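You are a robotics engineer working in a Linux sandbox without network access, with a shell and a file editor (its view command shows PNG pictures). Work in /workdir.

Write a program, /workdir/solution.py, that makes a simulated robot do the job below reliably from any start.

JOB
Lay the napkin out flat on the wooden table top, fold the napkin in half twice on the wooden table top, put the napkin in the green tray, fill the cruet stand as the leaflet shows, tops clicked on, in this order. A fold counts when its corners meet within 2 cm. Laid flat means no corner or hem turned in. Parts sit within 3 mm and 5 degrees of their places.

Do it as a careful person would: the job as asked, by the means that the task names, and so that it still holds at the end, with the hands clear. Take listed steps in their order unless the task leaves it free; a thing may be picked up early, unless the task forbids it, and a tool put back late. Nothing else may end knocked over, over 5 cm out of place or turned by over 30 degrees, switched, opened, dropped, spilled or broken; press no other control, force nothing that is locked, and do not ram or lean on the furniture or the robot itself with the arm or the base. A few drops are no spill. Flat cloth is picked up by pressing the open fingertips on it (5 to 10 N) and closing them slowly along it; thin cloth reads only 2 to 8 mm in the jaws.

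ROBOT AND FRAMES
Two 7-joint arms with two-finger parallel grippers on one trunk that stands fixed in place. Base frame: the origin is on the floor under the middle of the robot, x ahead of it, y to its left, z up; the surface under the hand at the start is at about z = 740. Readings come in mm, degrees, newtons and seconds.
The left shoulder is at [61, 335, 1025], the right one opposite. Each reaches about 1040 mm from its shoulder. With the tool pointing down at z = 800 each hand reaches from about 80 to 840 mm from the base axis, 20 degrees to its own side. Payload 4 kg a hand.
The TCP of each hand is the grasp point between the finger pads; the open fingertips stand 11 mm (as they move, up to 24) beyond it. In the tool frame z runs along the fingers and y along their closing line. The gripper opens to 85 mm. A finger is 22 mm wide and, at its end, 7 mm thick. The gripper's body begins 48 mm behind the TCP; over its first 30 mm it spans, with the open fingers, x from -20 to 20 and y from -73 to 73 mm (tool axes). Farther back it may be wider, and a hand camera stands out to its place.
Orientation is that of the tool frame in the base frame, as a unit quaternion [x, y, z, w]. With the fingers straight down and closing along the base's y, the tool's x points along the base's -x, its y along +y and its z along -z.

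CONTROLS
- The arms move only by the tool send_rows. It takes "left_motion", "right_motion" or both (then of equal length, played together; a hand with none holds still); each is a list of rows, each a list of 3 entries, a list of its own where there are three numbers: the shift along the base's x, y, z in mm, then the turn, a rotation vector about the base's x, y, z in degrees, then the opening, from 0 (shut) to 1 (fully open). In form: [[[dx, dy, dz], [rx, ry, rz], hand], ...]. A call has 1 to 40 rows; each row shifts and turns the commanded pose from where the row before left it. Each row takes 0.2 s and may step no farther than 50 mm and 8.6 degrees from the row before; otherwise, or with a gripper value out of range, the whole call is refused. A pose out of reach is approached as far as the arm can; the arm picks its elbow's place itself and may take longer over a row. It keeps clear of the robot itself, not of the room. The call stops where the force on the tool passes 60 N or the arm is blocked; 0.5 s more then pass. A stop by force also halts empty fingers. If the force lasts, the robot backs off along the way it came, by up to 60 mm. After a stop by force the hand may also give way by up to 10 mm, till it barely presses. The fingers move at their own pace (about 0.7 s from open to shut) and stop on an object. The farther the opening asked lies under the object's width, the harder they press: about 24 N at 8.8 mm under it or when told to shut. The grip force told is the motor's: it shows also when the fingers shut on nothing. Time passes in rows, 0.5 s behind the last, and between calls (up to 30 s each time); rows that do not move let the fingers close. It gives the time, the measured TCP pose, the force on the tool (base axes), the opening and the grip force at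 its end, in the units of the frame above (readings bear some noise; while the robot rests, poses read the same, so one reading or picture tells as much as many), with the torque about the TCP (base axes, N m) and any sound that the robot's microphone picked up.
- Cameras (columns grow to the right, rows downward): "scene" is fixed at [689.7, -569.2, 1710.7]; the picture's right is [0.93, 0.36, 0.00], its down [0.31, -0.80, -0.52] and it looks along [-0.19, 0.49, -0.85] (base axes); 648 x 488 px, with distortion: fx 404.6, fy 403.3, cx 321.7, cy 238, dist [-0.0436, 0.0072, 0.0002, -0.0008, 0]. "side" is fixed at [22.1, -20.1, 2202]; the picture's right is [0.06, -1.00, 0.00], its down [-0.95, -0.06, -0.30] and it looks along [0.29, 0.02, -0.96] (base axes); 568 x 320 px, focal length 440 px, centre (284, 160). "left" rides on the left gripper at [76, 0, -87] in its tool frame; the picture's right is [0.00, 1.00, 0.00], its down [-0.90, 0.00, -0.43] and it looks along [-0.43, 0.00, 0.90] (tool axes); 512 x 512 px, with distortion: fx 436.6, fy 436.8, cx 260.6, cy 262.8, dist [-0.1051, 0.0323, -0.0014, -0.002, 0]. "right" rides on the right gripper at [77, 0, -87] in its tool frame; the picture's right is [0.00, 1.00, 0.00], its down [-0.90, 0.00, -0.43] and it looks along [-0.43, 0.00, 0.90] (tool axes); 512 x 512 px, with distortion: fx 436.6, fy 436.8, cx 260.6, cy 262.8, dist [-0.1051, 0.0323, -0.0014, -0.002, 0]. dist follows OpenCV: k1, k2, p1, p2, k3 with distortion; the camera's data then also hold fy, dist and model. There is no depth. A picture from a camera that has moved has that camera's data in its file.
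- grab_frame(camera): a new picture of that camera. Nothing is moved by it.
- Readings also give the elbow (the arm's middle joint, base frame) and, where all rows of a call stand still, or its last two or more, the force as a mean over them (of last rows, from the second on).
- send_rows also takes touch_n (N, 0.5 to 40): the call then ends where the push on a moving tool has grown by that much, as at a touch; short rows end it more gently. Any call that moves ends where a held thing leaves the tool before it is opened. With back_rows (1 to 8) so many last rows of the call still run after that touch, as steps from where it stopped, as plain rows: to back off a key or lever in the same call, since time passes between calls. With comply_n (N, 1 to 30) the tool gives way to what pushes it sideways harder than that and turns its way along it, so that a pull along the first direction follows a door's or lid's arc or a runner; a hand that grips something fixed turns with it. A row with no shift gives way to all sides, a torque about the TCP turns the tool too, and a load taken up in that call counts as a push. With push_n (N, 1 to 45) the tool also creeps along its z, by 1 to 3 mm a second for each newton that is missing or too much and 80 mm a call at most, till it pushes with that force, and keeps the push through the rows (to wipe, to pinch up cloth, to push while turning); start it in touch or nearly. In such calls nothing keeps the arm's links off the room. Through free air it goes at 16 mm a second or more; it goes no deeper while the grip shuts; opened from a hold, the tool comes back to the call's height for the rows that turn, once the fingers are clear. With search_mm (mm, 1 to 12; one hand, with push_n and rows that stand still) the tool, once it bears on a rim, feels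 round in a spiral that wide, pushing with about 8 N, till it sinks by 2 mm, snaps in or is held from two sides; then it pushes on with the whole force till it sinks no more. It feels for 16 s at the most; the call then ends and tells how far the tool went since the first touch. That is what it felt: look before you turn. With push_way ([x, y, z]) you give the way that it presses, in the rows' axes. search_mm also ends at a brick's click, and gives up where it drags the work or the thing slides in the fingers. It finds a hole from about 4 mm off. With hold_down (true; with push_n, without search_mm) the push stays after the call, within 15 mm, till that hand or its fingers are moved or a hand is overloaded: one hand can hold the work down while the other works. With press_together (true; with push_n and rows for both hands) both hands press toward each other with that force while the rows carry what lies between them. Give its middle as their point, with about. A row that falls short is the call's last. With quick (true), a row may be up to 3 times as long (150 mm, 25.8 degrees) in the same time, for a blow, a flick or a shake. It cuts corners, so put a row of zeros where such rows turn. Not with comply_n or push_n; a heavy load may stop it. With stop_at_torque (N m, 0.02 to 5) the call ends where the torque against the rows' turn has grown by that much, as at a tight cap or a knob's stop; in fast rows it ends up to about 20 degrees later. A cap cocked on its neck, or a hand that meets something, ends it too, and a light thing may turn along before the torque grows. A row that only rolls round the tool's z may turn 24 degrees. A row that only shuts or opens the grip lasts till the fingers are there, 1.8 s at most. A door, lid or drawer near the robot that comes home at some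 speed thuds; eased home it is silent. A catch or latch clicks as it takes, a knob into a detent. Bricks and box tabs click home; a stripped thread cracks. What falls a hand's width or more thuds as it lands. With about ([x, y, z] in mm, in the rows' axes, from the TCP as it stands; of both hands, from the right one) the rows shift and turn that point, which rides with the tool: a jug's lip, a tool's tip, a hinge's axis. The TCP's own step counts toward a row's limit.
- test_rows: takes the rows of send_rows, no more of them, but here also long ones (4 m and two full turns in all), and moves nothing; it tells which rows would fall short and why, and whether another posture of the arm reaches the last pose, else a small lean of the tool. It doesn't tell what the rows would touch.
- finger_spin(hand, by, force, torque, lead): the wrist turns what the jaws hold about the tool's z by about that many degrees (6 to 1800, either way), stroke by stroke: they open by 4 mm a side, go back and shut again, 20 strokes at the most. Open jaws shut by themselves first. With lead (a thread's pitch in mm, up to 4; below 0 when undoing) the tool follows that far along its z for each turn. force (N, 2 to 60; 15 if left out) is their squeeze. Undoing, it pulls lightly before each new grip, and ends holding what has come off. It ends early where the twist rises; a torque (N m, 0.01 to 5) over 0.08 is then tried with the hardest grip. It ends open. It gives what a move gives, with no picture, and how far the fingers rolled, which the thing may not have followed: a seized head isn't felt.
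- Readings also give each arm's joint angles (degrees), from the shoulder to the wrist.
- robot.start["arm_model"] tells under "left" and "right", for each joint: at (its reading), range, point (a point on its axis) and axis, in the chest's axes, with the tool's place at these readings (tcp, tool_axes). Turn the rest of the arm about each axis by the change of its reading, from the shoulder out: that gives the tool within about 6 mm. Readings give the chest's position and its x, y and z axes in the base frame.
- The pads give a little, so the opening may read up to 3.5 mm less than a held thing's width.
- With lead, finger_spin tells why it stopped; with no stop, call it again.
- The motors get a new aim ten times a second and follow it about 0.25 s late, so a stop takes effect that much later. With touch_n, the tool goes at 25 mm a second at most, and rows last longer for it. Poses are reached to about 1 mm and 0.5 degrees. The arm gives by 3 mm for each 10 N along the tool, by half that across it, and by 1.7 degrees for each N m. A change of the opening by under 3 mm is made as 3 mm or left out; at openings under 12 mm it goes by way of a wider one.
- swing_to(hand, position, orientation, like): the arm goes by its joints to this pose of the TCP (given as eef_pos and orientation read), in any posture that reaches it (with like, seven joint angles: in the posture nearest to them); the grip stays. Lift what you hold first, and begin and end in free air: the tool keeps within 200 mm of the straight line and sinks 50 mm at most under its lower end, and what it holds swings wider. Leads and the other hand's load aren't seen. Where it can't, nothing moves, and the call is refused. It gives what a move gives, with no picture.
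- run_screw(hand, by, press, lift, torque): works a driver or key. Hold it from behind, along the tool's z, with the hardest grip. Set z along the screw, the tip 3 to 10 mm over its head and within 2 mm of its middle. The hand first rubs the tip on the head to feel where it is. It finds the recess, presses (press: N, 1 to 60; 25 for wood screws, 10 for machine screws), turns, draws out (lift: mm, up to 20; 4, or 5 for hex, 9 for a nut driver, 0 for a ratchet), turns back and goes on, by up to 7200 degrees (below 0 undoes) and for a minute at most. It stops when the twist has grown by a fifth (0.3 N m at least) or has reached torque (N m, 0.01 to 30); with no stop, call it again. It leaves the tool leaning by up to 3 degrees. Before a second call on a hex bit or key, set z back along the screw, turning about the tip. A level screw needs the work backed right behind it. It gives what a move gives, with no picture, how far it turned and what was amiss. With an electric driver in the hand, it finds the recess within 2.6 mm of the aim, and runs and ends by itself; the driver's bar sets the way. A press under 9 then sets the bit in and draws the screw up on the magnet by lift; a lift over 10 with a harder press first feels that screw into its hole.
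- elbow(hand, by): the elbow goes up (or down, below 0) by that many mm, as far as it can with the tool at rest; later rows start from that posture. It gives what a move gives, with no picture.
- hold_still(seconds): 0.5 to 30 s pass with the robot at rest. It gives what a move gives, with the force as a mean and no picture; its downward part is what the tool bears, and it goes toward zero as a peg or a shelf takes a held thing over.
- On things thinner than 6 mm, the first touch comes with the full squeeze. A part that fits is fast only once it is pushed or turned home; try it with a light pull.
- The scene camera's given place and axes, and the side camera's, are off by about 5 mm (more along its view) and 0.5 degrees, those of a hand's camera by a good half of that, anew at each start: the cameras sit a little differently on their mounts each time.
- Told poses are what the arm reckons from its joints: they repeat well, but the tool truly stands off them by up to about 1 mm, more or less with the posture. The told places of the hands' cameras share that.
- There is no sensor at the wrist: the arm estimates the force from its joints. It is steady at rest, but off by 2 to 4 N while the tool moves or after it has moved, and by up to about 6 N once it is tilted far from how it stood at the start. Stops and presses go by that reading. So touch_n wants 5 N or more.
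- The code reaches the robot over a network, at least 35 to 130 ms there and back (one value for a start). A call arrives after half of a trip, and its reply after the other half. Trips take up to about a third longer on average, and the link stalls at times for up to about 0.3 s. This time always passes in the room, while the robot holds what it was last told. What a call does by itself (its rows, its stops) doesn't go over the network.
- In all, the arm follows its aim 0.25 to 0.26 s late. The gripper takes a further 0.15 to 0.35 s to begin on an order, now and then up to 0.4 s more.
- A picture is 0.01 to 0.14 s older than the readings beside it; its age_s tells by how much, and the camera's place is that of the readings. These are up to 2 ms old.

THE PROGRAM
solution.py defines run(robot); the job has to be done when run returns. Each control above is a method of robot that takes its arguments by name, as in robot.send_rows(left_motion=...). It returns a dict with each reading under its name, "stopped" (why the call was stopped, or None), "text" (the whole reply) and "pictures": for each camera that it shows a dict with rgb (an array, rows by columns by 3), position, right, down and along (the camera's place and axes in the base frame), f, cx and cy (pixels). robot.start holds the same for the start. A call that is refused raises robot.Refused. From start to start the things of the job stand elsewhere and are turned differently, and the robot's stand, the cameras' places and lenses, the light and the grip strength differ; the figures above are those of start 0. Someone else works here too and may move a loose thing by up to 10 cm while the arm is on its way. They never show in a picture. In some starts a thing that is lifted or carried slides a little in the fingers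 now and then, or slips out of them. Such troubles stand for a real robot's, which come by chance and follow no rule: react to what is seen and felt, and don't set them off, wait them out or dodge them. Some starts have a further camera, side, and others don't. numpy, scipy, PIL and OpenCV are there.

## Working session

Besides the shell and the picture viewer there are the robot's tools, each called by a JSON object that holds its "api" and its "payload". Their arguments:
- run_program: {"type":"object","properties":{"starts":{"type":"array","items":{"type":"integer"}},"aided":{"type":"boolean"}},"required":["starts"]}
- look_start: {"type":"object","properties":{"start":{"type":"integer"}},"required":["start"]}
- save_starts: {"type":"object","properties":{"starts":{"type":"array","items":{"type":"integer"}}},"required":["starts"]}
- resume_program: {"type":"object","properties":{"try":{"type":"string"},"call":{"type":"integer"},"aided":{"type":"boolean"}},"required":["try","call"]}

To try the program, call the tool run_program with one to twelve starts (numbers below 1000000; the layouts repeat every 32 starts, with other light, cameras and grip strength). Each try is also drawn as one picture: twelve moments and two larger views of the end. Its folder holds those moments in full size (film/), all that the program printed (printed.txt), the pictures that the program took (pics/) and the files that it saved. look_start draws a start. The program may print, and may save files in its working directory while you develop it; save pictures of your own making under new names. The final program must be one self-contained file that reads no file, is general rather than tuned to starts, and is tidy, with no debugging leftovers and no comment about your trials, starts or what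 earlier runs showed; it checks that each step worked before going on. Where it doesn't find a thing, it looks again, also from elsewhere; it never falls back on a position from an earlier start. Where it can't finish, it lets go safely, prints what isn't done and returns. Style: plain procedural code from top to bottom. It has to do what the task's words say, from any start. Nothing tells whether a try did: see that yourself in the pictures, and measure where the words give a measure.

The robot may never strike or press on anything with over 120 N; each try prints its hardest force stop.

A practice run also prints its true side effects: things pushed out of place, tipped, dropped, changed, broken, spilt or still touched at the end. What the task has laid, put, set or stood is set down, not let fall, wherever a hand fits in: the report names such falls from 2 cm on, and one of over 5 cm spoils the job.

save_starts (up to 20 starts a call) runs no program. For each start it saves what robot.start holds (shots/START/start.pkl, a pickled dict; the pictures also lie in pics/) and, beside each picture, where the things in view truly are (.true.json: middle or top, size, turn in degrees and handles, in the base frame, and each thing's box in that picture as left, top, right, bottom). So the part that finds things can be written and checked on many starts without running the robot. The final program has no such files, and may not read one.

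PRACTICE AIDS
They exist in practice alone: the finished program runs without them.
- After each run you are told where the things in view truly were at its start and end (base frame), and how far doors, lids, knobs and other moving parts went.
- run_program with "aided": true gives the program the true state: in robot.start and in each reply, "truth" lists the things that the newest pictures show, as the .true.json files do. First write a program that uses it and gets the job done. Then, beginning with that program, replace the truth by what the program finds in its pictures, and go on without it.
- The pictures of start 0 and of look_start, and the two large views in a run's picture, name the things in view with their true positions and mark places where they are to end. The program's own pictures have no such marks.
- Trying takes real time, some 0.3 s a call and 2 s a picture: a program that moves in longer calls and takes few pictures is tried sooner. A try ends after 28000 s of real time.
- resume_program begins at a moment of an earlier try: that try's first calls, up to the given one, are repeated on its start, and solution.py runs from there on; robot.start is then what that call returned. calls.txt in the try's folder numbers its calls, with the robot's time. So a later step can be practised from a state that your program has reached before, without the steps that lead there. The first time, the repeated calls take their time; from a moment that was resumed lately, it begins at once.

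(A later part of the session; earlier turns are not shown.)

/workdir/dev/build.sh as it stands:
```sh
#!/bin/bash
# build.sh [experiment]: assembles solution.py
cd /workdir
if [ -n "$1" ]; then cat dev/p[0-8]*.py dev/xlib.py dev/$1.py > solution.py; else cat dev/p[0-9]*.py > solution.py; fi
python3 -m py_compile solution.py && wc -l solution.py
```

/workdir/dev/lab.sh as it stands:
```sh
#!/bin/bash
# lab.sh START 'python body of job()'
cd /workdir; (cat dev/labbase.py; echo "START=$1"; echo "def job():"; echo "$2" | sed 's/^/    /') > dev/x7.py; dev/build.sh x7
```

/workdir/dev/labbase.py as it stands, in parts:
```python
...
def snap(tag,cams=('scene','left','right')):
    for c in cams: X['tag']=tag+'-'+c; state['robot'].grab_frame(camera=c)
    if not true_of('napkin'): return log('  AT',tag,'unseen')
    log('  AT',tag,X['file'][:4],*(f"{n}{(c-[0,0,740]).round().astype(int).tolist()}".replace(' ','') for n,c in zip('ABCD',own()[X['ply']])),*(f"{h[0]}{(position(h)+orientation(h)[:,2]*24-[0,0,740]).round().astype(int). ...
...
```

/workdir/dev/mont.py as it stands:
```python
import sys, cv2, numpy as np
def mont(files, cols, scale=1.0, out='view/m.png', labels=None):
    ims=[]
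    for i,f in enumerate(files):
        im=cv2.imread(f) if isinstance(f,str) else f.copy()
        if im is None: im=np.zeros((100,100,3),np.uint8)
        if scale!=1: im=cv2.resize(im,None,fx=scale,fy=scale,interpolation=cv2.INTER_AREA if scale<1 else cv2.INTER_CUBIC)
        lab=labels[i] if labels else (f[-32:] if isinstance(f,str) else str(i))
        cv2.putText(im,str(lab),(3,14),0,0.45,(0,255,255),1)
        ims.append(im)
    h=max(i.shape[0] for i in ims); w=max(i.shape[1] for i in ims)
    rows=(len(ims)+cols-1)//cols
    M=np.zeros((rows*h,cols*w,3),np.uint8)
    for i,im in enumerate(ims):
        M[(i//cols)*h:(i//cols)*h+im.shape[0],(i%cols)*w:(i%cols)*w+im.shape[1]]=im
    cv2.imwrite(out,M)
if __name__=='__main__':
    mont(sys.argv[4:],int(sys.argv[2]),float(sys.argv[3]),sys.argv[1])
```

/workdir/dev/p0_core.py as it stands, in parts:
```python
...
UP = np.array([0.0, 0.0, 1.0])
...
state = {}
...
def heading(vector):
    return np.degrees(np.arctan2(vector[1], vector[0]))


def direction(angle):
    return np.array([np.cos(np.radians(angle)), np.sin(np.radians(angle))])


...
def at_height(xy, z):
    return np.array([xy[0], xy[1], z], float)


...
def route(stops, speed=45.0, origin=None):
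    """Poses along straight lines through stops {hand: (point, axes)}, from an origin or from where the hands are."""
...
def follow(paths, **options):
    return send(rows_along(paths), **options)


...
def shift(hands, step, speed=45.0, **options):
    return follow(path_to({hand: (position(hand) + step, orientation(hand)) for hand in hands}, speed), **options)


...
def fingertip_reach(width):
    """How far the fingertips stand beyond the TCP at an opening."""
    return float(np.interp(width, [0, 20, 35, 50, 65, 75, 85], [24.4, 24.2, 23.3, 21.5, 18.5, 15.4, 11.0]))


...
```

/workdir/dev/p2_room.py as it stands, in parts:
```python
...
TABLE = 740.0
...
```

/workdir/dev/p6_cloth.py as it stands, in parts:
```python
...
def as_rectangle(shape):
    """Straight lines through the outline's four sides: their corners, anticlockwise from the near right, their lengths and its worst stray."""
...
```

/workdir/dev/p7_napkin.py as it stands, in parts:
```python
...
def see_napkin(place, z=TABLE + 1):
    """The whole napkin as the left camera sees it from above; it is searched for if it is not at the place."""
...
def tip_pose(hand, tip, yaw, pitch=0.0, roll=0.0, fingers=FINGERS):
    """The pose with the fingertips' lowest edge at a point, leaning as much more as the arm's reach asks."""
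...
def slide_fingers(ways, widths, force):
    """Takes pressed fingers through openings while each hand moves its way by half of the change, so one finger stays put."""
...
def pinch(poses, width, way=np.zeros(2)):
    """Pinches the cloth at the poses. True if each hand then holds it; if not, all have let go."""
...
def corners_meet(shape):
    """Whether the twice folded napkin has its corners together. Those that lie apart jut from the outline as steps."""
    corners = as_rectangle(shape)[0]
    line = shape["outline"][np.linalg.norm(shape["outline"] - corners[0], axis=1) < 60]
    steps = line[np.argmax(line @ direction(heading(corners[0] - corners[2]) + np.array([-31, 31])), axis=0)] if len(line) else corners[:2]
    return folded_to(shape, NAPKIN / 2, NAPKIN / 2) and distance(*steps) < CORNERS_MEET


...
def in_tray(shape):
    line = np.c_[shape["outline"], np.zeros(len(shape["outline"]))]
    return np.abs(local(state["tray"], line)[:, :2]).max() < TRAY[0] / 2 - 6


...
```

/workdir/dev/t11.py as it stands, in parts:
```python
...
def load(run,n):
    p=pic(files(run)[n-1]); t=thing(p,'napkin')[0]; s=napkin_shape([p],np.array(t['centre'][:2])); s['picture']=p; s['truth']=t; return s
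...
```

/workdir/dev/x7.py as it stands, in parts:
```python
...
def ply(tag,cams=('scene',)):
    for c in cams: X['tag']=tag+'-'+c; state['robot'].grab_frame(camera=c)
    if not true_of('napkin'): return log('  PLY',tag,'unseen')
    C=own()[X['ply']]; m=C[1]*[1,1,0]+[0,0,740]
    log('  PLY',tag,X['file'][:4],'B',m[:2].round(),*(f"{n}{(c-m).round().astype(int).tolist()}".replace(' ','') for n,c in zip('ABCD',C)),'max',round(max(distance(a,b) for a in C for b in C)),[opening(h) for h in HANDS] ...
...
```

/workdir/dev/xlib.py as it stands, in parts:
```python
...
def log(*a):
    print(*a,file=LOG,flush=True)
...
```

```bash
cd /workdir; ls runs | tail -8; ls runs/049*; tail -50 runs/049*/calls.txt; cat runs/049*/log.txt | tail -60
```

```text
042_start149
043_start149
044_start149
045_start149
046_start149
047_start149
048_start149
049_start149
calls.txt
film
film.png
joints.txt
log.txt
n001.png
n006.png
n016.png
pics
printed.txt
solution.py
x001_see_napkin.json
x001_see_napkin.png
x002_fold_first-{}.json
x002_fold_first-{}.png
x003_strip-scene.json
x003_strip-scene.png
x004_taken-right.json
x004_taken-right.png
x005_down-right.json
x005_down-right.png
x006_see_napkin.json
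x006_see_napkin.png
x007_FOLDED-scene.json
x007_FOLDED-scene.png
x008_sled0.4-scene.json
x008_sled0.4-scene.png
x009_sled0.4-left.json
x009_sled0.4-left.png
x010_sled0.6-scene.json
x010_sled0.6-scene.png
x011_sled0.6-left.json
x011_sled0.6-left.png
x012_sled0.8-scene.json
x012_sled0.8-scene.png
x013_sled0.8-left.json
x013_sled0.8-left.png
x014_sled1-scene.json
x014_sled1-scene.png
x015_sled1-left.json
x015_sled1-left.png
x016_see_napkin.json
x016_see_napkin.png
x017_TRAY-scene.json
x017_TRAY-scene.png
101 166.6 s send_rows
102 168.2 s send_rows
103 170.2 s send_rows
104 170.2 s test_rows
105 171.8 s send_rows
106 171.9 s grab_frame
107 172.2 s grab_frame
108 172.4 s test_rows
109 175.0 s send_rows
110 178.6 s send_rows
111 180.8 s send_rows
112 193.2 s send_rows
113 193.3 s grab_frame
114 199.8 s send_rows
115 199.8 s grab_frame
116 201.7 s send_rows
117 203.8 s send_rows
118 205.2 s send_rows
119 207.7 s send_rows
120 207.8 s test_rows
121 213.1 s send_rows
122 216.7 s elbow
123 216.8 s test_rows
124 222.5 s send_rows
125 222.6 s grab_frame
126 223.0 s grab_frame
127 223.1 s test_rows
128 226.7 s send_rows
129 229.1 s send_rows
130 231.1 s send_rows
131 238.7 s send_rows
132 240.2 s send_rows
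133 244.0 s send_rows
134 244.1 s grab_frame
135 244.2 s grab_frame
136 246.5 s send_rows
137 246.6 s grab_frame
138 246.7 s grab_frame
139 249.0 s send_rows
140 249.0 s grab_frame
141 249.1 s grab_frame
142 251.3 s send_rows
143 251.4 s grab_frame
144 251.5 s grab_frame
145 252.9 s send_rows
146 254.5 s send_rows
147 254.6 s test_rows
148 257.6 s send_rows
149 257.7 s grab_frame
150 258.0 s grab_frame
  SEE n001.png 0.98  st4 sides [310. 315. 307. 308.] z [1. 1. 1. 1.] top 746.0 mid [503.   5.]
fold_first {} c3 t133
    c6 t141 l[641.   13.1 770.6] F[-1. -0. -0.] o38.4 r[365.3   0.5 769.4] F[ 1. -1.  4.] o38.0 {'touch_n': 12}   
    c7 t143 l[641.5  12.8 764. ] F[-1.  2.  8.] o38.4 r[365.3   0.8 764.3] F[-0. -2.  8.] o38.0 {'push_n': 8}   
    c8 t155 l[642.4  11.6 765.5] F[-0. -1.  7.] o2.0 r[365.1   0.6 765.7] F[-0. -1.  8.] o2.0 {'push_n': 7}   
  pinch 38 l yaw 3 lean 0 o2.0 r yaw 3 lean 0 o2.0
  laid [ 496. -153.] [496. 112.] span 282 l o2.0 err 1 r o2.0 err 1
(array([[341.9, -30.7],
       [657.8, -26.9],
       [654.8, 128.9],
       [340.1, 125.9]], dtype=float32), np.float64(0.0026032503362040404))
  AT strip x003 A[656,-30,2] B[659,-30,1] C[346,-27,1] D[343,-28,2] l[637,112,6]o2.0 r[428,-30,337]o85.2 gap 188 c19
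fold_second  0 c19 t172
  AT taken x004 A[622,-38,34] B[624,-42,35] C[348,-27,1] D[345,-29,2] l[554,62,103]o2.0 r[612,-20,33]o2.0 gap 103 c25
  K in right [18.0, 0.0, -9.0] [22.0, 1.0, -12.0]
  AT down x005 A[352,-25,16] B[350,-30,19] C[341,-29,1] D[339,-30,2] l[351,113,11]o2.0 r[356,-7,11]o2.4 gap 96 c27
    elbow [-50.  65. -94. 131.  59.  42.  96.] -> [-43.  34. -60. 131. -14.  23. 172.]
  SEE n006.png 0.27 gap 8 st4 sides [159. 163. 158. 162.] z [2. 1. 4. 3.] top 754.0 mid [403.  59.]
  PLY FOLDED x007 B [338. -26.] A[2,4,3] B[0,0,4] C[3,-2,1] D[0,-4,2] max 8 [85.2, 85.2]
  MEET True 0.27 gap 8 st4 [4, 6, 6] [[338, -30, 2], [341, -28, 1], [338, -26, 4], [340, -22, 3]]
True c 38
put_in_tray {} c38 t222
    c41 t229 l[473.   66.8 771.5] F[-1. -2.  1.] o37.6 {'touch_n': 12}   
    c42 t231 l[472.5  66.3 766.9] F[-1.  1.  8.] o38.0 {'push_n': 8}   
    c43 t239 l[472.4  66.3 768.2] F[-1. -0.  8.] o5.6 {'push_n': 7}   
  pinch 38 l yaw 8 lean 12 o1.6
  AT sled0.4 x009 A[418,-5,3] B[431,-2,4] C[422,-10,1] D[421,-12,2] l[470,137,21]o1.6 r[480,-430,285]o85.2 gap 523 c47
  AT sled0.6 x011 A[469,48,3] B[488,61,2] C[474,45,1] D[475,42,2] l[462,185,65]o1.6 r[480,-430,285]o85.2 gap 562 c50
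  AT sled0.8 x013 A[497,138,3] B[531,169,10] C[504,138,1] D[505,135,2] l[459,281,52]o1.6 r[480,-430,285]o85.2 gap 659 c53
  AT sled1 x015 A[498,220,8] B[531,254,6] C[508,221,6] D[507,219,7] l[456,374,16]o1.6 r[480,-430,285]o85.2 gap 757 c56
  SEE n016.png 0.26 gap 47 st17 sides [165. 156. 161. 166.] z [7. 6. 6. 8.] top 774.0 mid [451. 314.]
  PLY TRAY x017 B [532. 253.] A[-34,-33,8] B[0,0,6] C[-24,-32,6] D[-25,-34,7] max 47 [84.8, 85.2]
  MEET False 0.26 gap 47 st17 [13, 14, 15] [[507, 219, 7], [508, 221, 6], [532, 253, 6], [498, 220, 8]]
False True
DONE job t258 real 759
```

```bash
cd /workdir; R=runs/049_start149; python3 dev/mont.py view/a.png 3 1.0 $R/n006.png $R/x009_sled0.4-left.png $R/x011_sled0.6-left.png; cat dev/x7.py | tail -22; cat dev/p2_room.py
```

```text
    return ((own()[X['ply']][k]-tip(h))@orientation(h)).round().tolist()
def hook(name,f):
    g=globals()[name]
    def h(*a,**k): f('pre',*a); r=g(*a,**k); f('post',*a); return r
    globals()[name]=h
START=149
def job():
    
    r=fold_first(see_napkin(work_middle())); log(r); snap("strip",("scene",))
    if not r: return
    hook("take_loose_corners",lambda w,*a: w=="post" and (snap("taken",("right",)),log("  K in right",intool("right",0),intool("right",1))))
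    hook("set_grip",lambda w,h,ws,*a: w=="pre" and ws==[8,14] and snap("down",("right",)))
    s=fold_second(*r); ply("FOLDED"); log(corners_meet(s),"c",X["calls"])
    n=[0]
    def fol(paths,**k):
        if len(paths.get("left",[]))>25 and state["grip"]["left"]==0:
            L=paths["left"]; m=len(L)
            for i,j in ((0,.4),(.4,.6),(.6,.8),(.8,1)): F({"left":L[int(i*m):int(j*m)]}); snap(f"sled{j}",("scene","left"))
        else: return F(paths,**k)
    F=follow; globals()["follow"]=fol
    s=put_in_tray(s); ply("TRAY"); log(corners_meet(s),in_tray(s))
    


# ---------------------------------------------------------------- keeping clear

TABLE = 740.0
TABLE_SIZE, TABLE_MIDDLE = np.array([800.0, 1280.0]), np.array([160.0, 140.0])
BOARD = np.array([340.0, 230.0, 8.0])
STAND = np.array([132.0, 132.0, 26.0])
TRAY = np.array([220.0, 220.0, 22.0])
LEAFLET_WIDTH, LEAFLET_HEIGHT, LEAFLET_DEPTH, LEAFLET_LEAN = 420.0, 265.0, 193.0, 34.0
WELL_SPACING, WELL_RADIUS = 68.0, 23.25
OUT_OF_REACH = "out of reach"

# Each kind of part as cylinders (radius, from, to) along its axis, and where the fingertips take it.
SHAPES = {"cruet": [(22.5, 0, 72), (16.0, 72, 84), (9.3, 84, 108)], "shaker": [(22.5, 0, 72)],
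          "pourer": [(13.0, 0, 16), (4.5, 16, 26), (2.4, 26, 40)], "top": [(22.5, 0, 16)]}
MIDDLE = {"cruet": 44.0, "shaker": 36.0, "pourer": 7.0, "top": 16.0}
KINDS = {"oil cruet": "cruet", "vinegar cruet": "cruet", "cheese shaker": "shaker", "chili shaker": "shaker",
         "first pourer": "pourer", "second pourer": "pourer", "first top": "top", "second top": "top"}


def radius_of(name):
    return SHAPES[KINDS[name]][0][0]


def height_of(name):
    return SHAPES[KINDS[name]][-1][2]


def middle_of(name):
    return state[name]["foot"] + state[name]["axis"] * MIDDLE[KINDS[name]]


def local(thing, points):
    """Points in the level frame of a thing with a foot and a yaw."""
    return (np.asarray(points, float) - thing["foot"]) @ turn([0.0, 0.0, thing["yaw"]])


def box_distance(offsets, half_sizes):
    excess = np.abs(offsets) - half_sizes
    return np.linalg.norm(np.maximum(excess, 0), axis=-1) + np.minimum(excess.max(-1), 0)


def board_distance(xy):
    """How far points lie outside the serving board; below zero on it."""
    points = np.concatenate([xy, np.zeros_like(xy[..., :1])], -1)
    return box_distance(local(state["board"], points)[..., :2], BOARD[:2] / 2)


def floor_at(xy):
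    return TABLE + BOARD[2] * (board_distance(np.asarray(xy, float)[..., :2]) < 0)


def room_at(points, ignore=()):
    """The distance from each point to the nearest thing on the table, or to the walls at its far and right edges."""
    leaflet = local(state["leaflet"], points)
    face = leaflet @ [-np.cos(np.radians(LEAFLET_LEAN)), 0.0, np.sin(np.radians(LEAFLET_LEAN))]
    block = box_distance(leaflet - [LEAFLET_DEPTH / 2, 0, 0], [LEAFLET_DEPTH / 2, LEAFLET_WIDTH / 2, LEAFLET_HEIGHT])
    from_middle = (points[..., :2] - state["board"]["foot"][:2] - TABLE_MIDDLE) * [1, -1]
    room = np.minimum(np.maximum(face, block), (TABLE_SIZE / 2 - from_middle).min(-1))
    for name, size in (("tray", TRAY), ("stand", STAND)):
        if name in state and name not in ignore:
            room = np.minimum(room, box_distance(local(state[name], points), size * [0.5, 0.5, 1.0]))
    for name, kind in KINDS.items():
        if name in state and name not in ignore:
            offsets = points - state[name]["foot"]
            along = offsets @ state[name]["axis"]
            across = np.linalg.norm(offsets - along[..., None] * state[name]["axis"], axis=-1)
            for radius, low, high in SHAPES[kind]:
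                inside = np.stack([across, along - (low + high) / 2], -1)
                room = np.minimum(room, box_distance(inside, [radius, (high - low) / 2]))
    return room


def hand_balls(width):
    """Balls (x, y, z, radius) in the tool frame that cover the hand at an opening."""
    tip, half = fingertip_reach(width), width / 2
    finger = [(6, 3.5, 5, 5), (6, 3.5, 17, 5), (6, 5, 29, 6), (7, 12, 45, 11), (7, 18, 62, 13)]
    balls = [(a * x, b * (half + y), tip - back, radius) for x, y, back, radius in finger for a in (1, -1) for b in (1, -1)]
    balls += [(0, y, -68, 21) for y in (-40, 0, 40)]
    balls += [(0, 0, z, 45) for z in (-115, -150, -190, -230, -270, -310)]
    return np.array(balls + [(80, 0, -100, 32), (45, 0, -195, 45)], float)


def hand_room(poses, width, ignore=(), load=None):
    """The least room that the hand, and balls that it carries, have at any of the poses."""
    balls = hand_balls(width) if load is None else np.vstack([hand_balls(width), load])
    points = np.array([point + balls[:, :3] @ axes.T for point, axes in poses])
    over_table = np.where(balls[:, 3] > 25, points[..., 2] - TABLE - BOARD[2], np.inf)
    return float((np.minimum(room_at(points, ignore), over_table) - balls[:, 3]).min())


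def floor_room(point, axes, width):
    """How far the hand stays above the table and the board."""
    balls = hand_balls(width)
    centres = point + balls[:, :3] @ axes.T
    floor = TABLE + BOARD[2] * (board_distance(centres[:, :2]) < balls[:, 3] + 1)
    return float((centres[:, 2] - balls[:, 3] - floor).min())


def way_to(hand, point, axes, ignore=(), load=None):
    """Stops that lead up, across and down to a pose, no higher than it takes to clear everything."""
    start, start_axes = position(hand), orientation(hand)
    farther, nearer = (start, point) if start[0] > point[0] else (point, start)
    ways = []
    for level in np.arange(min(start[2], point[2]), 1150.0, 15.0):
        first = eased(hand, at_height(start, max(level, start[2])), start_axes)
        last = eased(hand, at_height(point, max(level, point[2])), axes)
        corner = eased(hand, np.array([nearer[0], farther[1], max(first[0][2], last[0][2])]), axes if farther is point else start_axes)
        for stops in ([last], [corner, last]):
            crossing = route([{hand: pose} for pose in stops], 25.0, {hand: first})[hand]
            room = hand_room([first] + crossing, state["grip"][hand], ignore, load)
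            if not all(wrist_in_range(hand, *pose, slack=10) for pose in crossing):
                room = min(room, 10) - 5
            ways.append((room, ([first] if level > start[2] else []) + stops + ([(point, axes)] if level > point[2] else [])))
            if room > 14:
                return ways[-1][1]
    return max(ways, key=lambda way: way[0])[1]


def travel(hand, point, axes, speed=45.0, ignore=(), load=None):
    """Takes a hand to a pose over the things in its way. Returns why it is not there, or None."""
    raise_elbow(hand)
    paths = route([{hand: pose} for pose in way_to(hand, point, axes, ignore, load)], speed)
    if not in_reach(paths):
        return OUT_OF_REACH
    return follow(paths) or (None if stands_at(hand, point, axes) else OUT_OF_REACH)


def withdraw(hand, height, speed=20.0):
    """Lifts an empty hand."""
    goal = eased(hand, position(hand) + UP * height, orientation(hand))
    if move(hand, *goal, speed=speed):
        move(hand, *goal, speed=speed)


def outside_work_area(xy):
    """How far points lie to the right of the strip between the board and the tray, where the napkin is folded."""
    return BOARD[1] / 2 - local(state["board"], np.c_[xy, np.zeros(len(xy))])[:, 1]


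def free_spots(near, radius, ignore=(), clear_of_work=None):
    """Level places with room for a thing and for the hand that takes it again, the nearest to a point first."""
    board = state["board"]["foot"]
    grid = np.stack(np.meshgrid(board[0] + np.arange(-200, 300, 8.0), board[1] + np.arange(-460, 460, 8.0)), -1).reshape(-1, 2)
    table = box_distance(grid - board[:2] - TABLE_MIDDLE, TABLE_SIZE / 2) < -radius - 25
    reach = np.linalg.norm(grid - SHOULDER["right"][:2], axis=1)
    level = (board_distance(grid) > radius + 4) | (board_distance(grid) < -min(radius, 50) - 4)
    grid = grid[level & table & (reach > 280 + radius) & (reach < 630 - radius)]
    if clear_of_work is not None:
        grid = grid[outside_work_area(grid) > clear_of_work]
    points = np.c_[grid, floor_at(grid)]
    crowding = np.maximum(max(radius + 25, 68) - room_at(points + 10 * UP, ignore), 0)
    return points[np.argsort(np.linalg.norm(grid - near[:2], axis=1) + crowding ** 2 / 3)]
```

View /workdir/view/a.png

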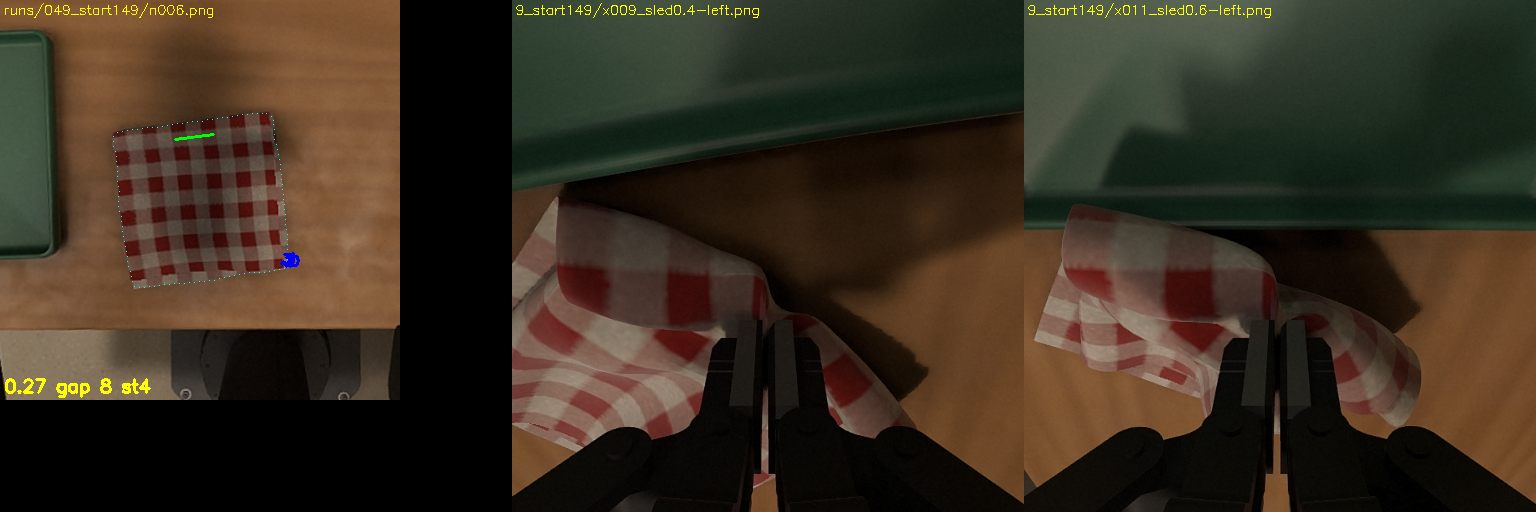

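```bash
cd /workdir; cat >> dev/labbase.py <<'EOF'
def drag(hand,hold,facing,points,trail=125,flip=180,pitch=0,cams=('scene','left')):
    here=at_height(hold,6); out=[]
    for p in points:
        p=np.array(p,float); n=int(np.linalg.norm(p-here)/14)+1; step=(p-here)/n; L=[]
        for i in range(n):
            here=here+step; facing+=np.degrees(step[:2]@direction(facing+90)/trail)
            L.append({hand:tip_pose(hand,here+UP*TABLE,facing-flip,pitch)})
        follow(route(L,20)); snap(f'drag{facing:.0f}',cams)
EOF
dev/lab.sh 149 '
s=see_napkin(np.array([403.,59])); ply("start"); c=as_rectangle(s)[0]; f=heading(c[2]-c[0]); hold=c[2]-direction(f)*27
log(c,f)
pinch({"left":tip_pose("left",at_height(hold,TABLE),f-180,0,fingers=fingertip_reach(56)+.7)},56); snap("pinched")
T=state["tray"]["foot"][:2]; a=state["tray"]["yaw"]; end=T+direction(a+135)*86; w=end-direction(a+148)*270
P=lambda s,z:at_height(w+(end-w)*s,z)
drag("left",hold,f,[at_height(w,25),P(.12,50),P(.55,50),P(1,16)])
clear_off(["left"]); s=see_napkin(T,TABLE+9); ply("TRAY"); log(corners_meet(s),in_tray(s))
'
```

```text
2149 solution.py
```

{"api": "resume_program", "payload": {"try": "049_start149", "call": 126, "aided": true}}

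```text
start 149: the program ran to its end; ended at 261 s after 32 calls; force stops 0; side effects: none; picture: runs/050_start149/film.png
truly, at the start (base frame, mm): napkin middle [448.0, -28.0, 754.0], its own corners [[425.0, 10.0, 741.0], [473.0, 49.0, 769.0], [588.0, -18.0, 741.0], [373.0, -118.0, 741.0]], 34% lying open; wooden table top top [685.0, -185.0, 740.0], turned -90.0 degrees; napkin tray top [458.0, 308.0, 745.0], turned -88.0 degrees; cruet stand middle [450.0, -285.0, 761.0], turned -90.0 degrees; oil cruet middle [557.0, -149.0, 794.0], turned -166.0 degrees; vinegar cruet middle [580.0, -523.0, 794.0], turned -85.0 degrees; cheese shaker middle [644.0, -231.0, 784.0], turned 170.0 degrees; chili shaker middle [562.0, -319.0, 784.0], turned 56.0 degrees; pourer middle [503.0, -527.0, 753.0], turned 74.0 degrees; pourer middle [440.0, -530.0, 753.0], turned 68.0 degrees; shaker top middle [549.0, -422.0, 756.0], turned 5.0 degrees; shaker top middle [764.0, -344.0, 748.0], turned -21.0 degrees; white serving board middle [525.0, -325.0, 744.0], turned -90.0 degrees; green tray middle [458.0, 308.0, 751.0], turned -88.0 degrees
truly, at the end (base frame, mm): napkin middle [452.0, 312.0, 754.0], its own corners [[521.0, 233.0, 746.0], [523.0, 234.0, 746.0], [514.0, 236.0, 749.0], [509.0, 237.0, 748.0]], 23% lying open; wooden table top top [685.0, -185.0, 740.0], turned -90.0 degrees; napkin tray top [462.0, 314.0, 745.0], turned -85.0 degrees; cruet stand middle [450.0, -285.0, 761.0], turned -90.0 degrees; oil cruet middle [653.0, -319.0, 802.0], turned -166.0 degrees; vinegar cruet middle [580.0, -523.0, 794.0], turned -85.0 degrees; cheese shaker middle [638.0, -407.0, 784.0], turned 169.0 degrees; chili shaker middle [562.0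, -319.0, 784.0], turned 56.0 degrees; pourer middle [503.0, -527.0, 753.0], turned 74.0 degrees; pourer middle [440.0, -530.0, 753.0], turned 68.0 degrees; shaker top middle [549.0, -422.0, 756.0], turned 5.0 degrees; shaker top middle [764.0, -344.0, 748.0], turned -21.0 degrees; white serving board middle [525.0, -325.0, 744.0], turned -90.0 degrees; green tray middle [462.0, 314.0, 751.0], turned -85.0 degrees
  SEE n001.png 0.27 gap 8 st3 sides [159. 162. 158. 162.] z [2. 1. 4. 3.] top 754.0 mid [404.  58.]
  PLY start x002 B [338. -26.] A[2,4,3] B[0,0,4] C[3,-2,1] D[0,-4,2] max 8 [85.2, 85.2]
[[335.5 -31.2]
 [493.2 -13. ]
 [471.2 147.8]
 [314.3 129. ]] 52.837498
  pinch 56 l yaw -127 lean 0 o3.6
  AT pinched x005 A[346,-9,3] B[345,-12,4] C[346,-21,1] D[344,-21,2] l[455,127,11]o3.6 r[480,-430,285]o85.2 gap 439 c13
  AT drag35 x007 A[527,97,3] B[526,93,4] C[526,84,1] D[524,84,2] l[628,231,25]o3.6 r[480,-430,285]o85.2 gap 555 c16
  AT drag49 x009 A[541,100,3] B[543,94,3] C[544,87,1] D[543,86,2] l[601,248,51]o3.6 r[480,-430,285]o85.2 gap 554 c19
  AT drag99 x011 A[555,157,2] B[559,154,3] C[566,148,1] D[566,147,2] l[500,305,49]o3.6 r[480,-430,285]o85.2 gap 594 c22
  AT drag130 x013 A[509,237,8] B[513,237,8] C[523,234,6] D[521,233,6] l[395,367,17]o3.6 r[480,-430,285]o85.2 gap 673 c25
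  SEE n014.png 0.23 gap 14 st18 sides [158. 169. 144. 136.] z [6. 6. 9. 8.] top 781.0 mid [449. 316.]
  PLY TRAY x015 B [514. 236.] A[-5,1,8] B[0,0,9] C[9,-2,6] D[7,-3,6] max 14 [85.2, 85.2]
  MEET False 0.23 gap 14 st18 [8, 63, 63] [[521, 233, 6], [523, 234, 6], [514, 236, 9], [509, 237, 8]]
False True
DONE job t261 real 181
```

```bash
cd /workdir; R=runs/050_start149; python3 dev/mont.py view/a.png 3 1.0 $R/x004* $R/x007*.png $R/x011*.png $R/x013*.png $R/x014*.png $R/n014.png 2>/dev/null || python3 dev/mont.py view/a.png 3 1.0 $R/x004*.png $R/x007*.png $R/x011*.png $R/x013*.png $R/x014*.png $R/n014.png
```

```text
(no output)
```

View /workdir/view/a.png

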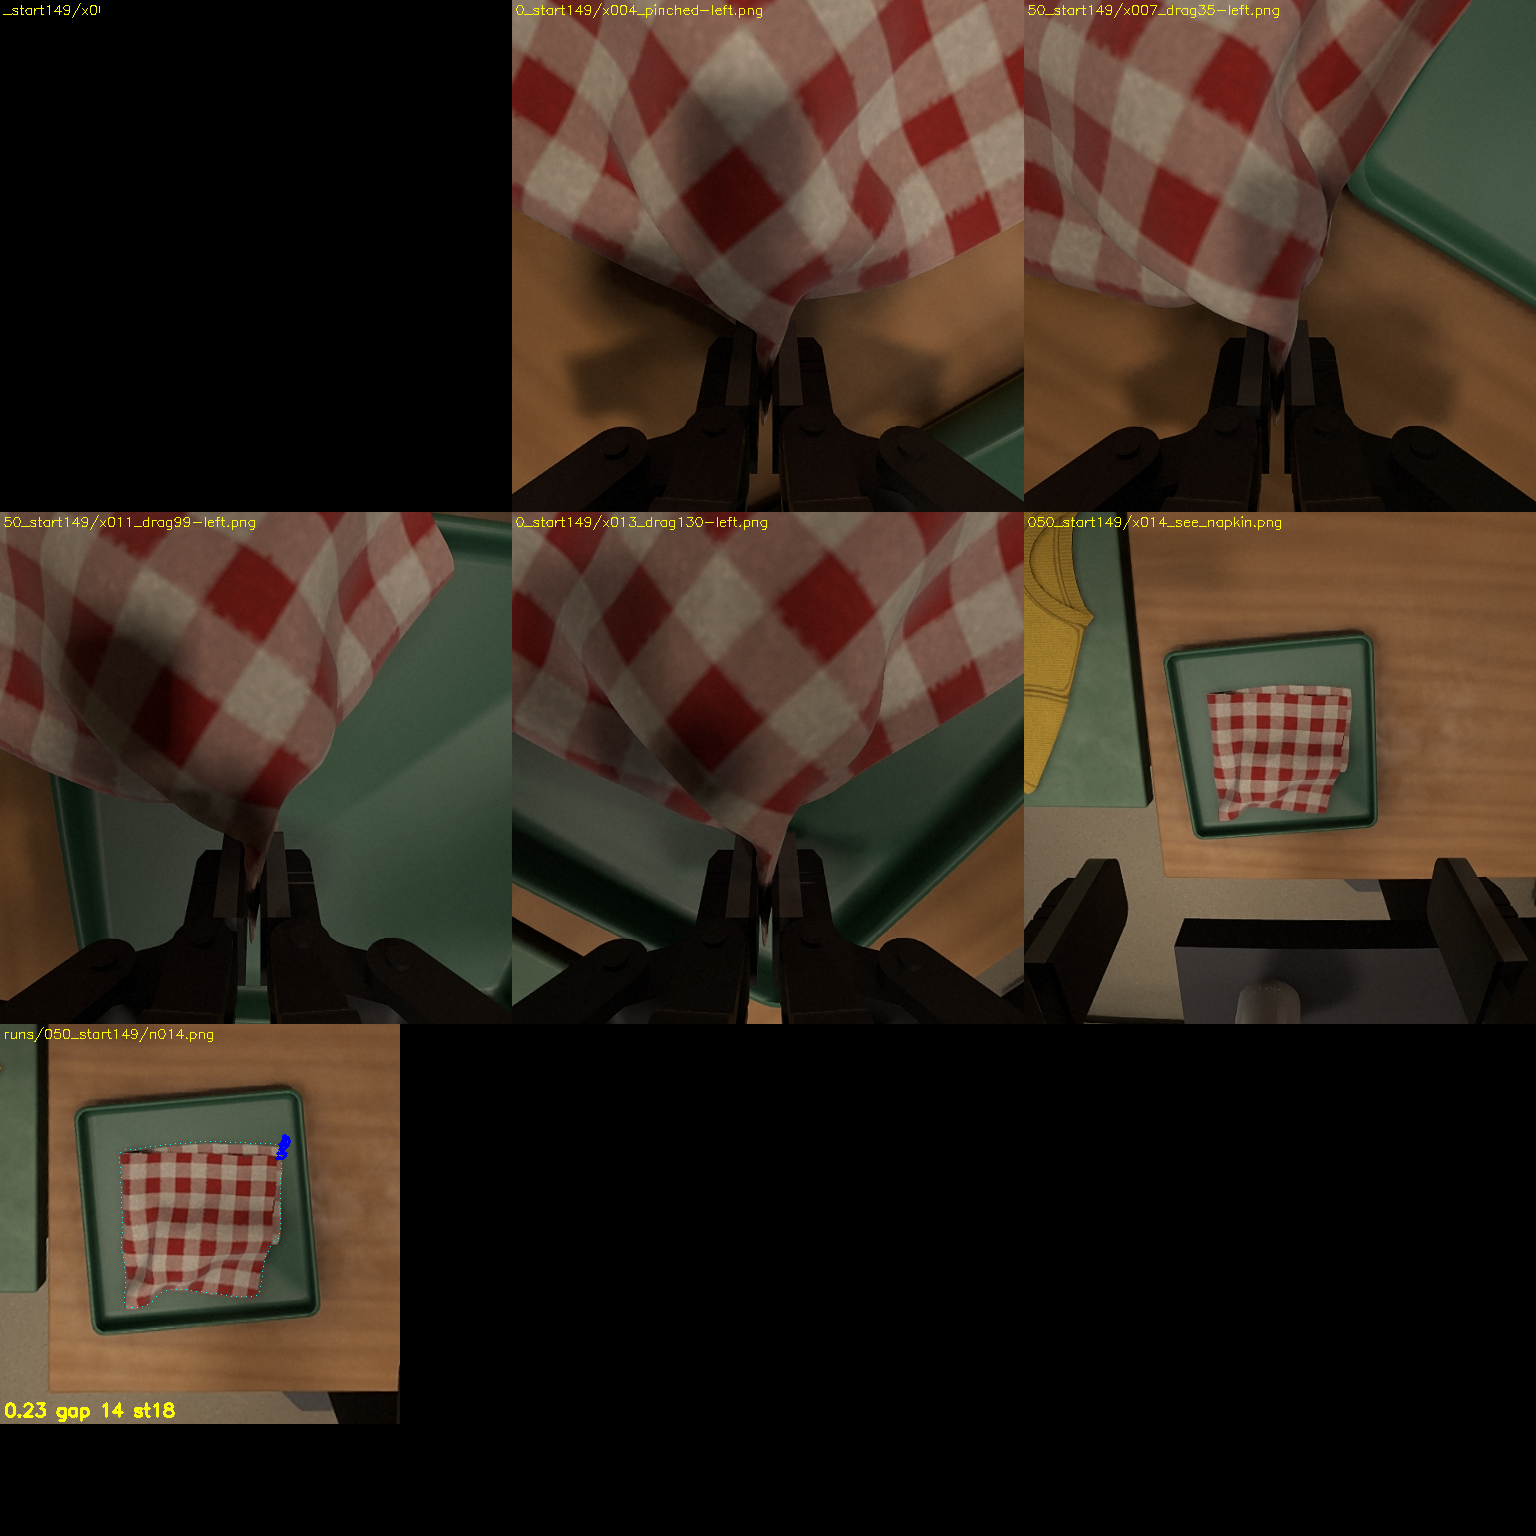

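```bash
cd /workdir; python3 - <<'EOF'
import json,glob
for f in sorted(glob.glob('runs/050_start149/x*scene.json')):
    d=json.load(open(f)); t={x['name']:x for x in d['truth']}
    print(f[-22:], t['green tray'].get('centre'), t['green tray'].get('yaw'), {k:v for k,v in t['napkin'].items() if k in('top_z','lies_open','size')})
print(t['napkin']); print(t['green tray'])
EOF
dev/lab.sh 149 '
s=see_napkin(np.array([403.,59])); ply("start"); c=as_rectangle(s)[0]; f=heading(c[2]-c[0]); hold=c[2]-direction(f)*20
pinch({"left":tip_pose("left",at_height(hold,TABLE),f-180,0,fingers=fingertip_reach(38)+.7)},38); snap("pinched",("left",))
T=state["tray"]["foot"][:2]; a=state["tray"]["yaw"]; end=T+direction(a+135)*92; w=end-direction(a+148)*270
P=lambda s,z:at_height(w+(end-w)*s,z)
drag("left",hold,f,[at_height(w,35),P(.12,58),P(.55,58),P(1,14)],cams=("scene",))
set_grip(["left"],[0]*4,push_n=4); snap("down",("left",))
set_grip(["left"],[13,24,34,44,44,44],push_n=4); snap("opened",("left",))
shift(["left"],UP*80,25); s=see_napkin(T,TABLE+9); ply("TRAY"); log(corners_meet(s),in_tray(s))
'
```

```text
2150 solution.py
Traceback (most recent call last):
  File "<stdin>", line 4, in <module>
KeyError: 'green tray'
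```

{"api": "resume_program", "payload": {"try": "049_start149", "call": 126, "aided": true}}

```text
start 149: the program ran to its end; ended at 263 s after 29 calls; force stops 0; side effects: none; picture: runs/051_start149/film.png
truly, at the start (base frame, mm): napkin middle [448.0, -28.0, 754.0], its own corners [[425.0, 10.0, 741.0], [473.0, 49.0, 769.0], [588.0, -18.0, 741.0], [373.0, -118.0, 741.0]], 34% lying open; wooden table top top [685.0, -185.0, 740.0], turned -90.0 degrees; napkin tray top [458.0, 308.0, 745.0], turned -88.0 degrees; cruet stand middle [450.0, -285.0, 761.0], turned -90.0 degrees; oil cruet middle [557.0, -149.0, 794.0], turned -166.0 degrees; vinegar cruet middle [580.0, -523.0, 794.0], turned -85.0 degrees; cheese shaker middle [644.0, -231.0, 784.0], turned 170.0 degrees; chili shaker middle [562.0, -319.0, 784.0], turned 56.0 degrees; pourer middle [503.0, -527.0, 753.0], turned 74.0 degrees; pourer middle [440.0, -530.0, 753.0], turned 68.0 degrees; shaker top middle [549.0, -422.0, 756.0], turned 5.0 degrees; shaker top middle [764.0, -344.0, 748.0], turned -21.0 degrees; white serving board middle [525.0, -325.0, 744.0], turned -90.0 degrees; green tray middle [458.0, 308.0, 751.0], turned -88.0 degrees
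truly, at the end (base frame, mm): napkin middle [461.0, 304.0, 749.0], its own corners [[546.0, 229.0, 747.0], [551.0, 227.0, 746.0], [524.0, 236.0, 748.0], [523.0, 234.0, 748.0]], 28% lying open; wooden table top top [685.0, -185.0, 740.0], turned -90.0 degrees; napkin tray top [457.0, 309.0, 745.0], turned -87.0 degrees; cruet stand middle [450.0, -285.0, 761.0], turned -90.0 degrees; oil cruet middle [653.0, -319.0, 802.0], turned -166.0 degrees; vinegar cruet middle [580.0, -523.0, 794.0], turned -85.0 degrees; cheese shaker middle [638.0, -407.0, 784.0], turned 169.0 degrees; chili shaker middle [562.0, -319.0, 784.0], turned 56.0 degrees; pourer middle [503.0, -527.0, 753.0], turned 74.0 degrees; pourer middle [440.0, -530.0, 753.0], turned 68.0 degrees; shaker top middle [549.0, -422.0, 756.0], turned 5.0 degrees; shaker top middle [764.0, -344.0, 748.0], turned -21.0 degrees; white serving board middle [525.0, -325.0, 744.0], turned -90.0 degrees; green tray middle [457.0, 309.0, 751.0], turned -87.0 degrees
  SEE n001.png 0.27 gap 8 st4 sides [158. 163. 158. 161.] z [2. 1. 4. 3.] top 754.0 mid [403.  58.]
  PLY start x002 B [338. -26.] A[2,4,3] B[0,0,4] C[3,-2,1] D[0,-4,2] max 8 [85.2, 85.2]
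  pinch 38 l yaw -127 lean 0 o1.6
  AT pinched x003 A[342,-15,3] B[339,-18,4] C[344,-24,1] D[342,-25,2] l[458,131,12]o1.6 r[480,-430,285]o85.2 gap 443 c11
  AT drag36 x004 A[501,97,3] B[500,94,4] C[499,83,1] D[497,82,2] l[626,236,35]o1.6 r[480,-430,285]o85.2 gap 554 c13
  AT drag50 x005 A[517,97,3] B[517,93,4] C[518,83,1] D[517,82,2] l[596,253,58]o1.6 r[480,-430,285]o85.2 gap 557 c15
  AT drag100 x006 A[566,140,3] B[569,138,4] C[580,128,1] D[578,129,2] l[497,309,59]o1.6 r[480,-430,285]o85.2 gap 596 c17
  AT drag131 x007 A[524,235,8] B[526,236,9] C[551,228,6] D[546,230,7] l[390,371,14]o1.6 r[480,-430,285]o85.2 gap 678 c19
  AT down x008 A[523,235,8] B[525,237,9] C[551,228,6] D[546,230,7] l[390,371,11]o1.6 r[480,-430,285]o85.2 gap 677 c21
  AT opened x009 A[523,234,8] B[525,236,8] C[551,227,6] D[546,229,7] l[391,370,4]o44.8 r[480,-430,285]o85.2 gap 680 c23
  SEE n010.png 0.28 gap 29 st22 sides [184. 155. 162. 170.] z [7. 6. 8. 8.] top 764.0 mid [456. 302.]
  PLY TRAY x011 B [524. 236.] A[-1,-2,8] B[0,0,8] C[27,-9,6] D[22,-7,7] max 29 [84.8, 85.2]
  MEET False 0.28 gap 29 st22 [45, 45, 46] [[546, 229, 7], [551, 227, 6], [524, 236, 8], [523, 234, 8]]
False True
DONE job t262 real 196
```

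```bash
cd /workdir; grep -n "def put_in_tray" -A32 dev/old_p7b.txt; python3 - <<'EOF'
import json,glob
for f in sorted(glob.glob('runs/050_start149/x*.json')):
    d=json.load(open(f)); t={x['name']:x for x in d['truth']}
    print(f[-22:], {k:v for k,v in t.get('green tray',{}).items() if k in('centre','yaw')}, {k:v for k,v in t.get('napkin',{}).items() if k in('top_z','lies_open','size')})
print(t['napkin'])
EOF
```

```text
445:def put_in_tray(shape):
446-    """Takes the folded napkin by its far crease, one finger of each hand on it and one beyond, and lays it in the tray."""
447-    tray, corners, width = state["tray"], as_rectangle(shape)[0], 58
448-    angle, square = heading(corners[2] - corners[1]), 90 + wrap(tray["yaw"], 90)
449-    ahead, span = direction(angle - 90), distance(corners[1], corners[2]) - 44
450-    middle = corners[1:3].mean(0) - ahead * 15
451-    start, end = (tray["foot"][:2] + direction(square - 90) * along for along in (-135, 54))
452-    stages = [(middle, TABLE + 3, angle), (start, TABLE + 165, square), (end, TABLE + 5, square)]
453-    _, turns = plan_pair(stages, span, dict.fromkeys(HANDS, (0, 180)), width, 8)
454-    if not pinch(pair_at(*stages[0], span, turns), width, -ahead):
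455-        return see_napkin(corners.mean(0))
456-    turns = {hand: (*turns[hand][:2], 0.0) for hand in HANDS}
457-    lifted = middle - ahead * 60
458-    follow(route([pair_at(lifted + (start - lifted) * share, TABLE + 215, angle + (square - angle) * share, span, turns)
459-                  for share in (0.0, 0.33, 0.67, 1.0)], 22))
460-    lay_down(start, end, TABLE + 9, 150, square, span, turns)
461-    clear_off()
462-    return see_napkin(tray["foot"][:2], TABLE + 9)
463-
464-
465-def in_tray(shape):
466-    line = np.c_[shape["outline"], np.zeros(len(shape["outline"]))]
467-    return np.abs(local(state["tray"], line)[:, :2]).max() < TRAY[0] / 2 - 6
468-
469-
470-def uncover_stand():
471-    """Takes the napkin off the stand, if it lies on it."""
472-    for _ in range(3):
473-        shape = see_napkin(work_middle() - [0, 60])
474-        if "stand" in state:
475-            top = state["stand"]["foot"] + np.mgrid[-55:56:5, -55:56:5, 26:27].reshape(3, -1).T @ turn([0, 0, -state["stand"]["yaw"]])
476-            if sample(softened(shape["picture"], "red", 1.0), project(shape["picture"], top)).mean() < 0.04:
477-                return
9/x001_see_napkin.json {} {'top_z': 754.0, 'lies_open': 0.27}
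/x002_start-scene.json {} {'top_z': 754.0, 'lies_open': 0.27}
003_pinched-scene.json {'centre': [458.0, 308.0, 751.0], 'yaw': -88.0} {'top_z': 777.0, 'lies_open': 0.22}
x004_pinched-left.json {'centre': [458.0, 308.0, 751.0], 'yaw': -88.0} {'top_z': 777.0, 'lies_open': 0.22}
005_pinched-right.json {'centre': [458.0, 308.0, 751.0], 'yaw': -88.0} {'top_z': 777.0, 'lies_open': 0.22}
x006_drag35-scene.json {'centre': [462.0, 314.0, 751.0], 'yaw': -85.0} {'top_z': 791.0, 'lies_open': 0.19}
/x007_drag35-left.json {'centre': [462.0, 314.0, 751.0], 'yaw': -85.0} {'top_z': 792.0, 'lies_open': 0.19}
x008_drag49-scene.json {'centre': [462.0, 314.0, 751.0], 'yaw': -85.0} {'top_z': 817.0, 'lies_open': 0.18}
/x009_drag49-left.json {'centre': [462.0, 314.0, 751.0], 'yaw': -85.0} {'top_z': 817.0, 'lies_open': 0.18}
x010_drag99-scene.json {'centre': [462.0, 314.0, 751.0], 'yaw': -85.0} {'top_z': 815.0, 'lies_open': 0.18}
/x011_drag99-left.json {'centre': [462.0, 314.0, 751.0], 'yaw': -85.0} {'top_z': 815.0, 'lies_open': 0.18}
012_drag130-scene.json {'centre': [462.0, 314.0, 751.0], 'yaw': -85.0} {'top_z': 783.0, 'lies_open': 0.2}
x013_drag130-left.json {'centre': [462.0, 314.0, 751.0], 'yaw': -85.0} {'top_z': 783.0, 'lies_open': 0.2}
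9/x014_see_napkin.json {'centre': [462.0, 314.0, 751.0], 'yaw': -85.0} {'top_z': 781.0, 'lies_open': 0.23}
9/x015_TRAY-scene.json {'centre': [462.0, 314.0, 751.0], 'yaw': -85.0} {'top_z': 781.0, 'lies_open': 0.23}
{'name': 'napkin', 'centre': [452.0, 312.0, 754.0], 'corners': [[370.0, 381.0, 762.0], [374.0, 257.0, 746.0], [523.0, 234.0, 746.0], [516.0, 391.0, 747.0]], 'top_z': 781.0, 'own_corners': [[521.0, 233.0, 746.0], [523.0, 234.0, 746.0], [514.0, 236.0, 749.0], [509.0, 237.0, 748.0]], 'lies_open': 0.23}
```

```bash
cd /workdir; cat > dev/jc.txt <<'EOF'
s=see_napkin(np.array([403.,59])); ply("start"); c=as_rectangle(s)[0]; f=heading(c[2]-c[1])-90; F=direction(f); m=c[1:3].mean(0)
pinch({"left":tip_pose("left",at_height(m-F*(INNER-W/2),TABLE+2),f-90,0,-ROLL,fingers=fingertip_reach(W)+.7)},W,-F); snap("pinched",("left",))
T=state["tray"]["foot"][:2]; a=state["tray"]["yaw"]+90; A=direction(a); mid=m-F*80; last=T-A*240
def go(stops,tag): follow(route([{"left":tip_pose("left",at_height(p,TABLE+z),y-90,0,-r)} for p,z,y,r in stops],14)); snap(tag,("scene","left"))
go([(mid+(last-mid)*np.sqrt(k)+direction(y)*50,30,y,20) for k in np.linspace(1/6,1,6) for y in [f+(a-f)*k]],"turned")
go([(T-A*165,62,a,25),(T-A*70,62,a,25)],"rim")
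go([(T-A*10,40,a,15),(T+A*44,11,a,3)],"down")
slide_fingers({"left":A},[13,25,37,50,62,62],3); snap("opened",("left",))
shift(["left"],UP*80,25); s=see_napkin(T,TABLE+9); ply("TRAY"); log(corners_meet(s),in_tray(s))
EOF
dev/lab.sh 149 "INNER,W,ROLL=44,58,3
$(cat dev/jc.txt)"
```

```text
2150 solution.py
```

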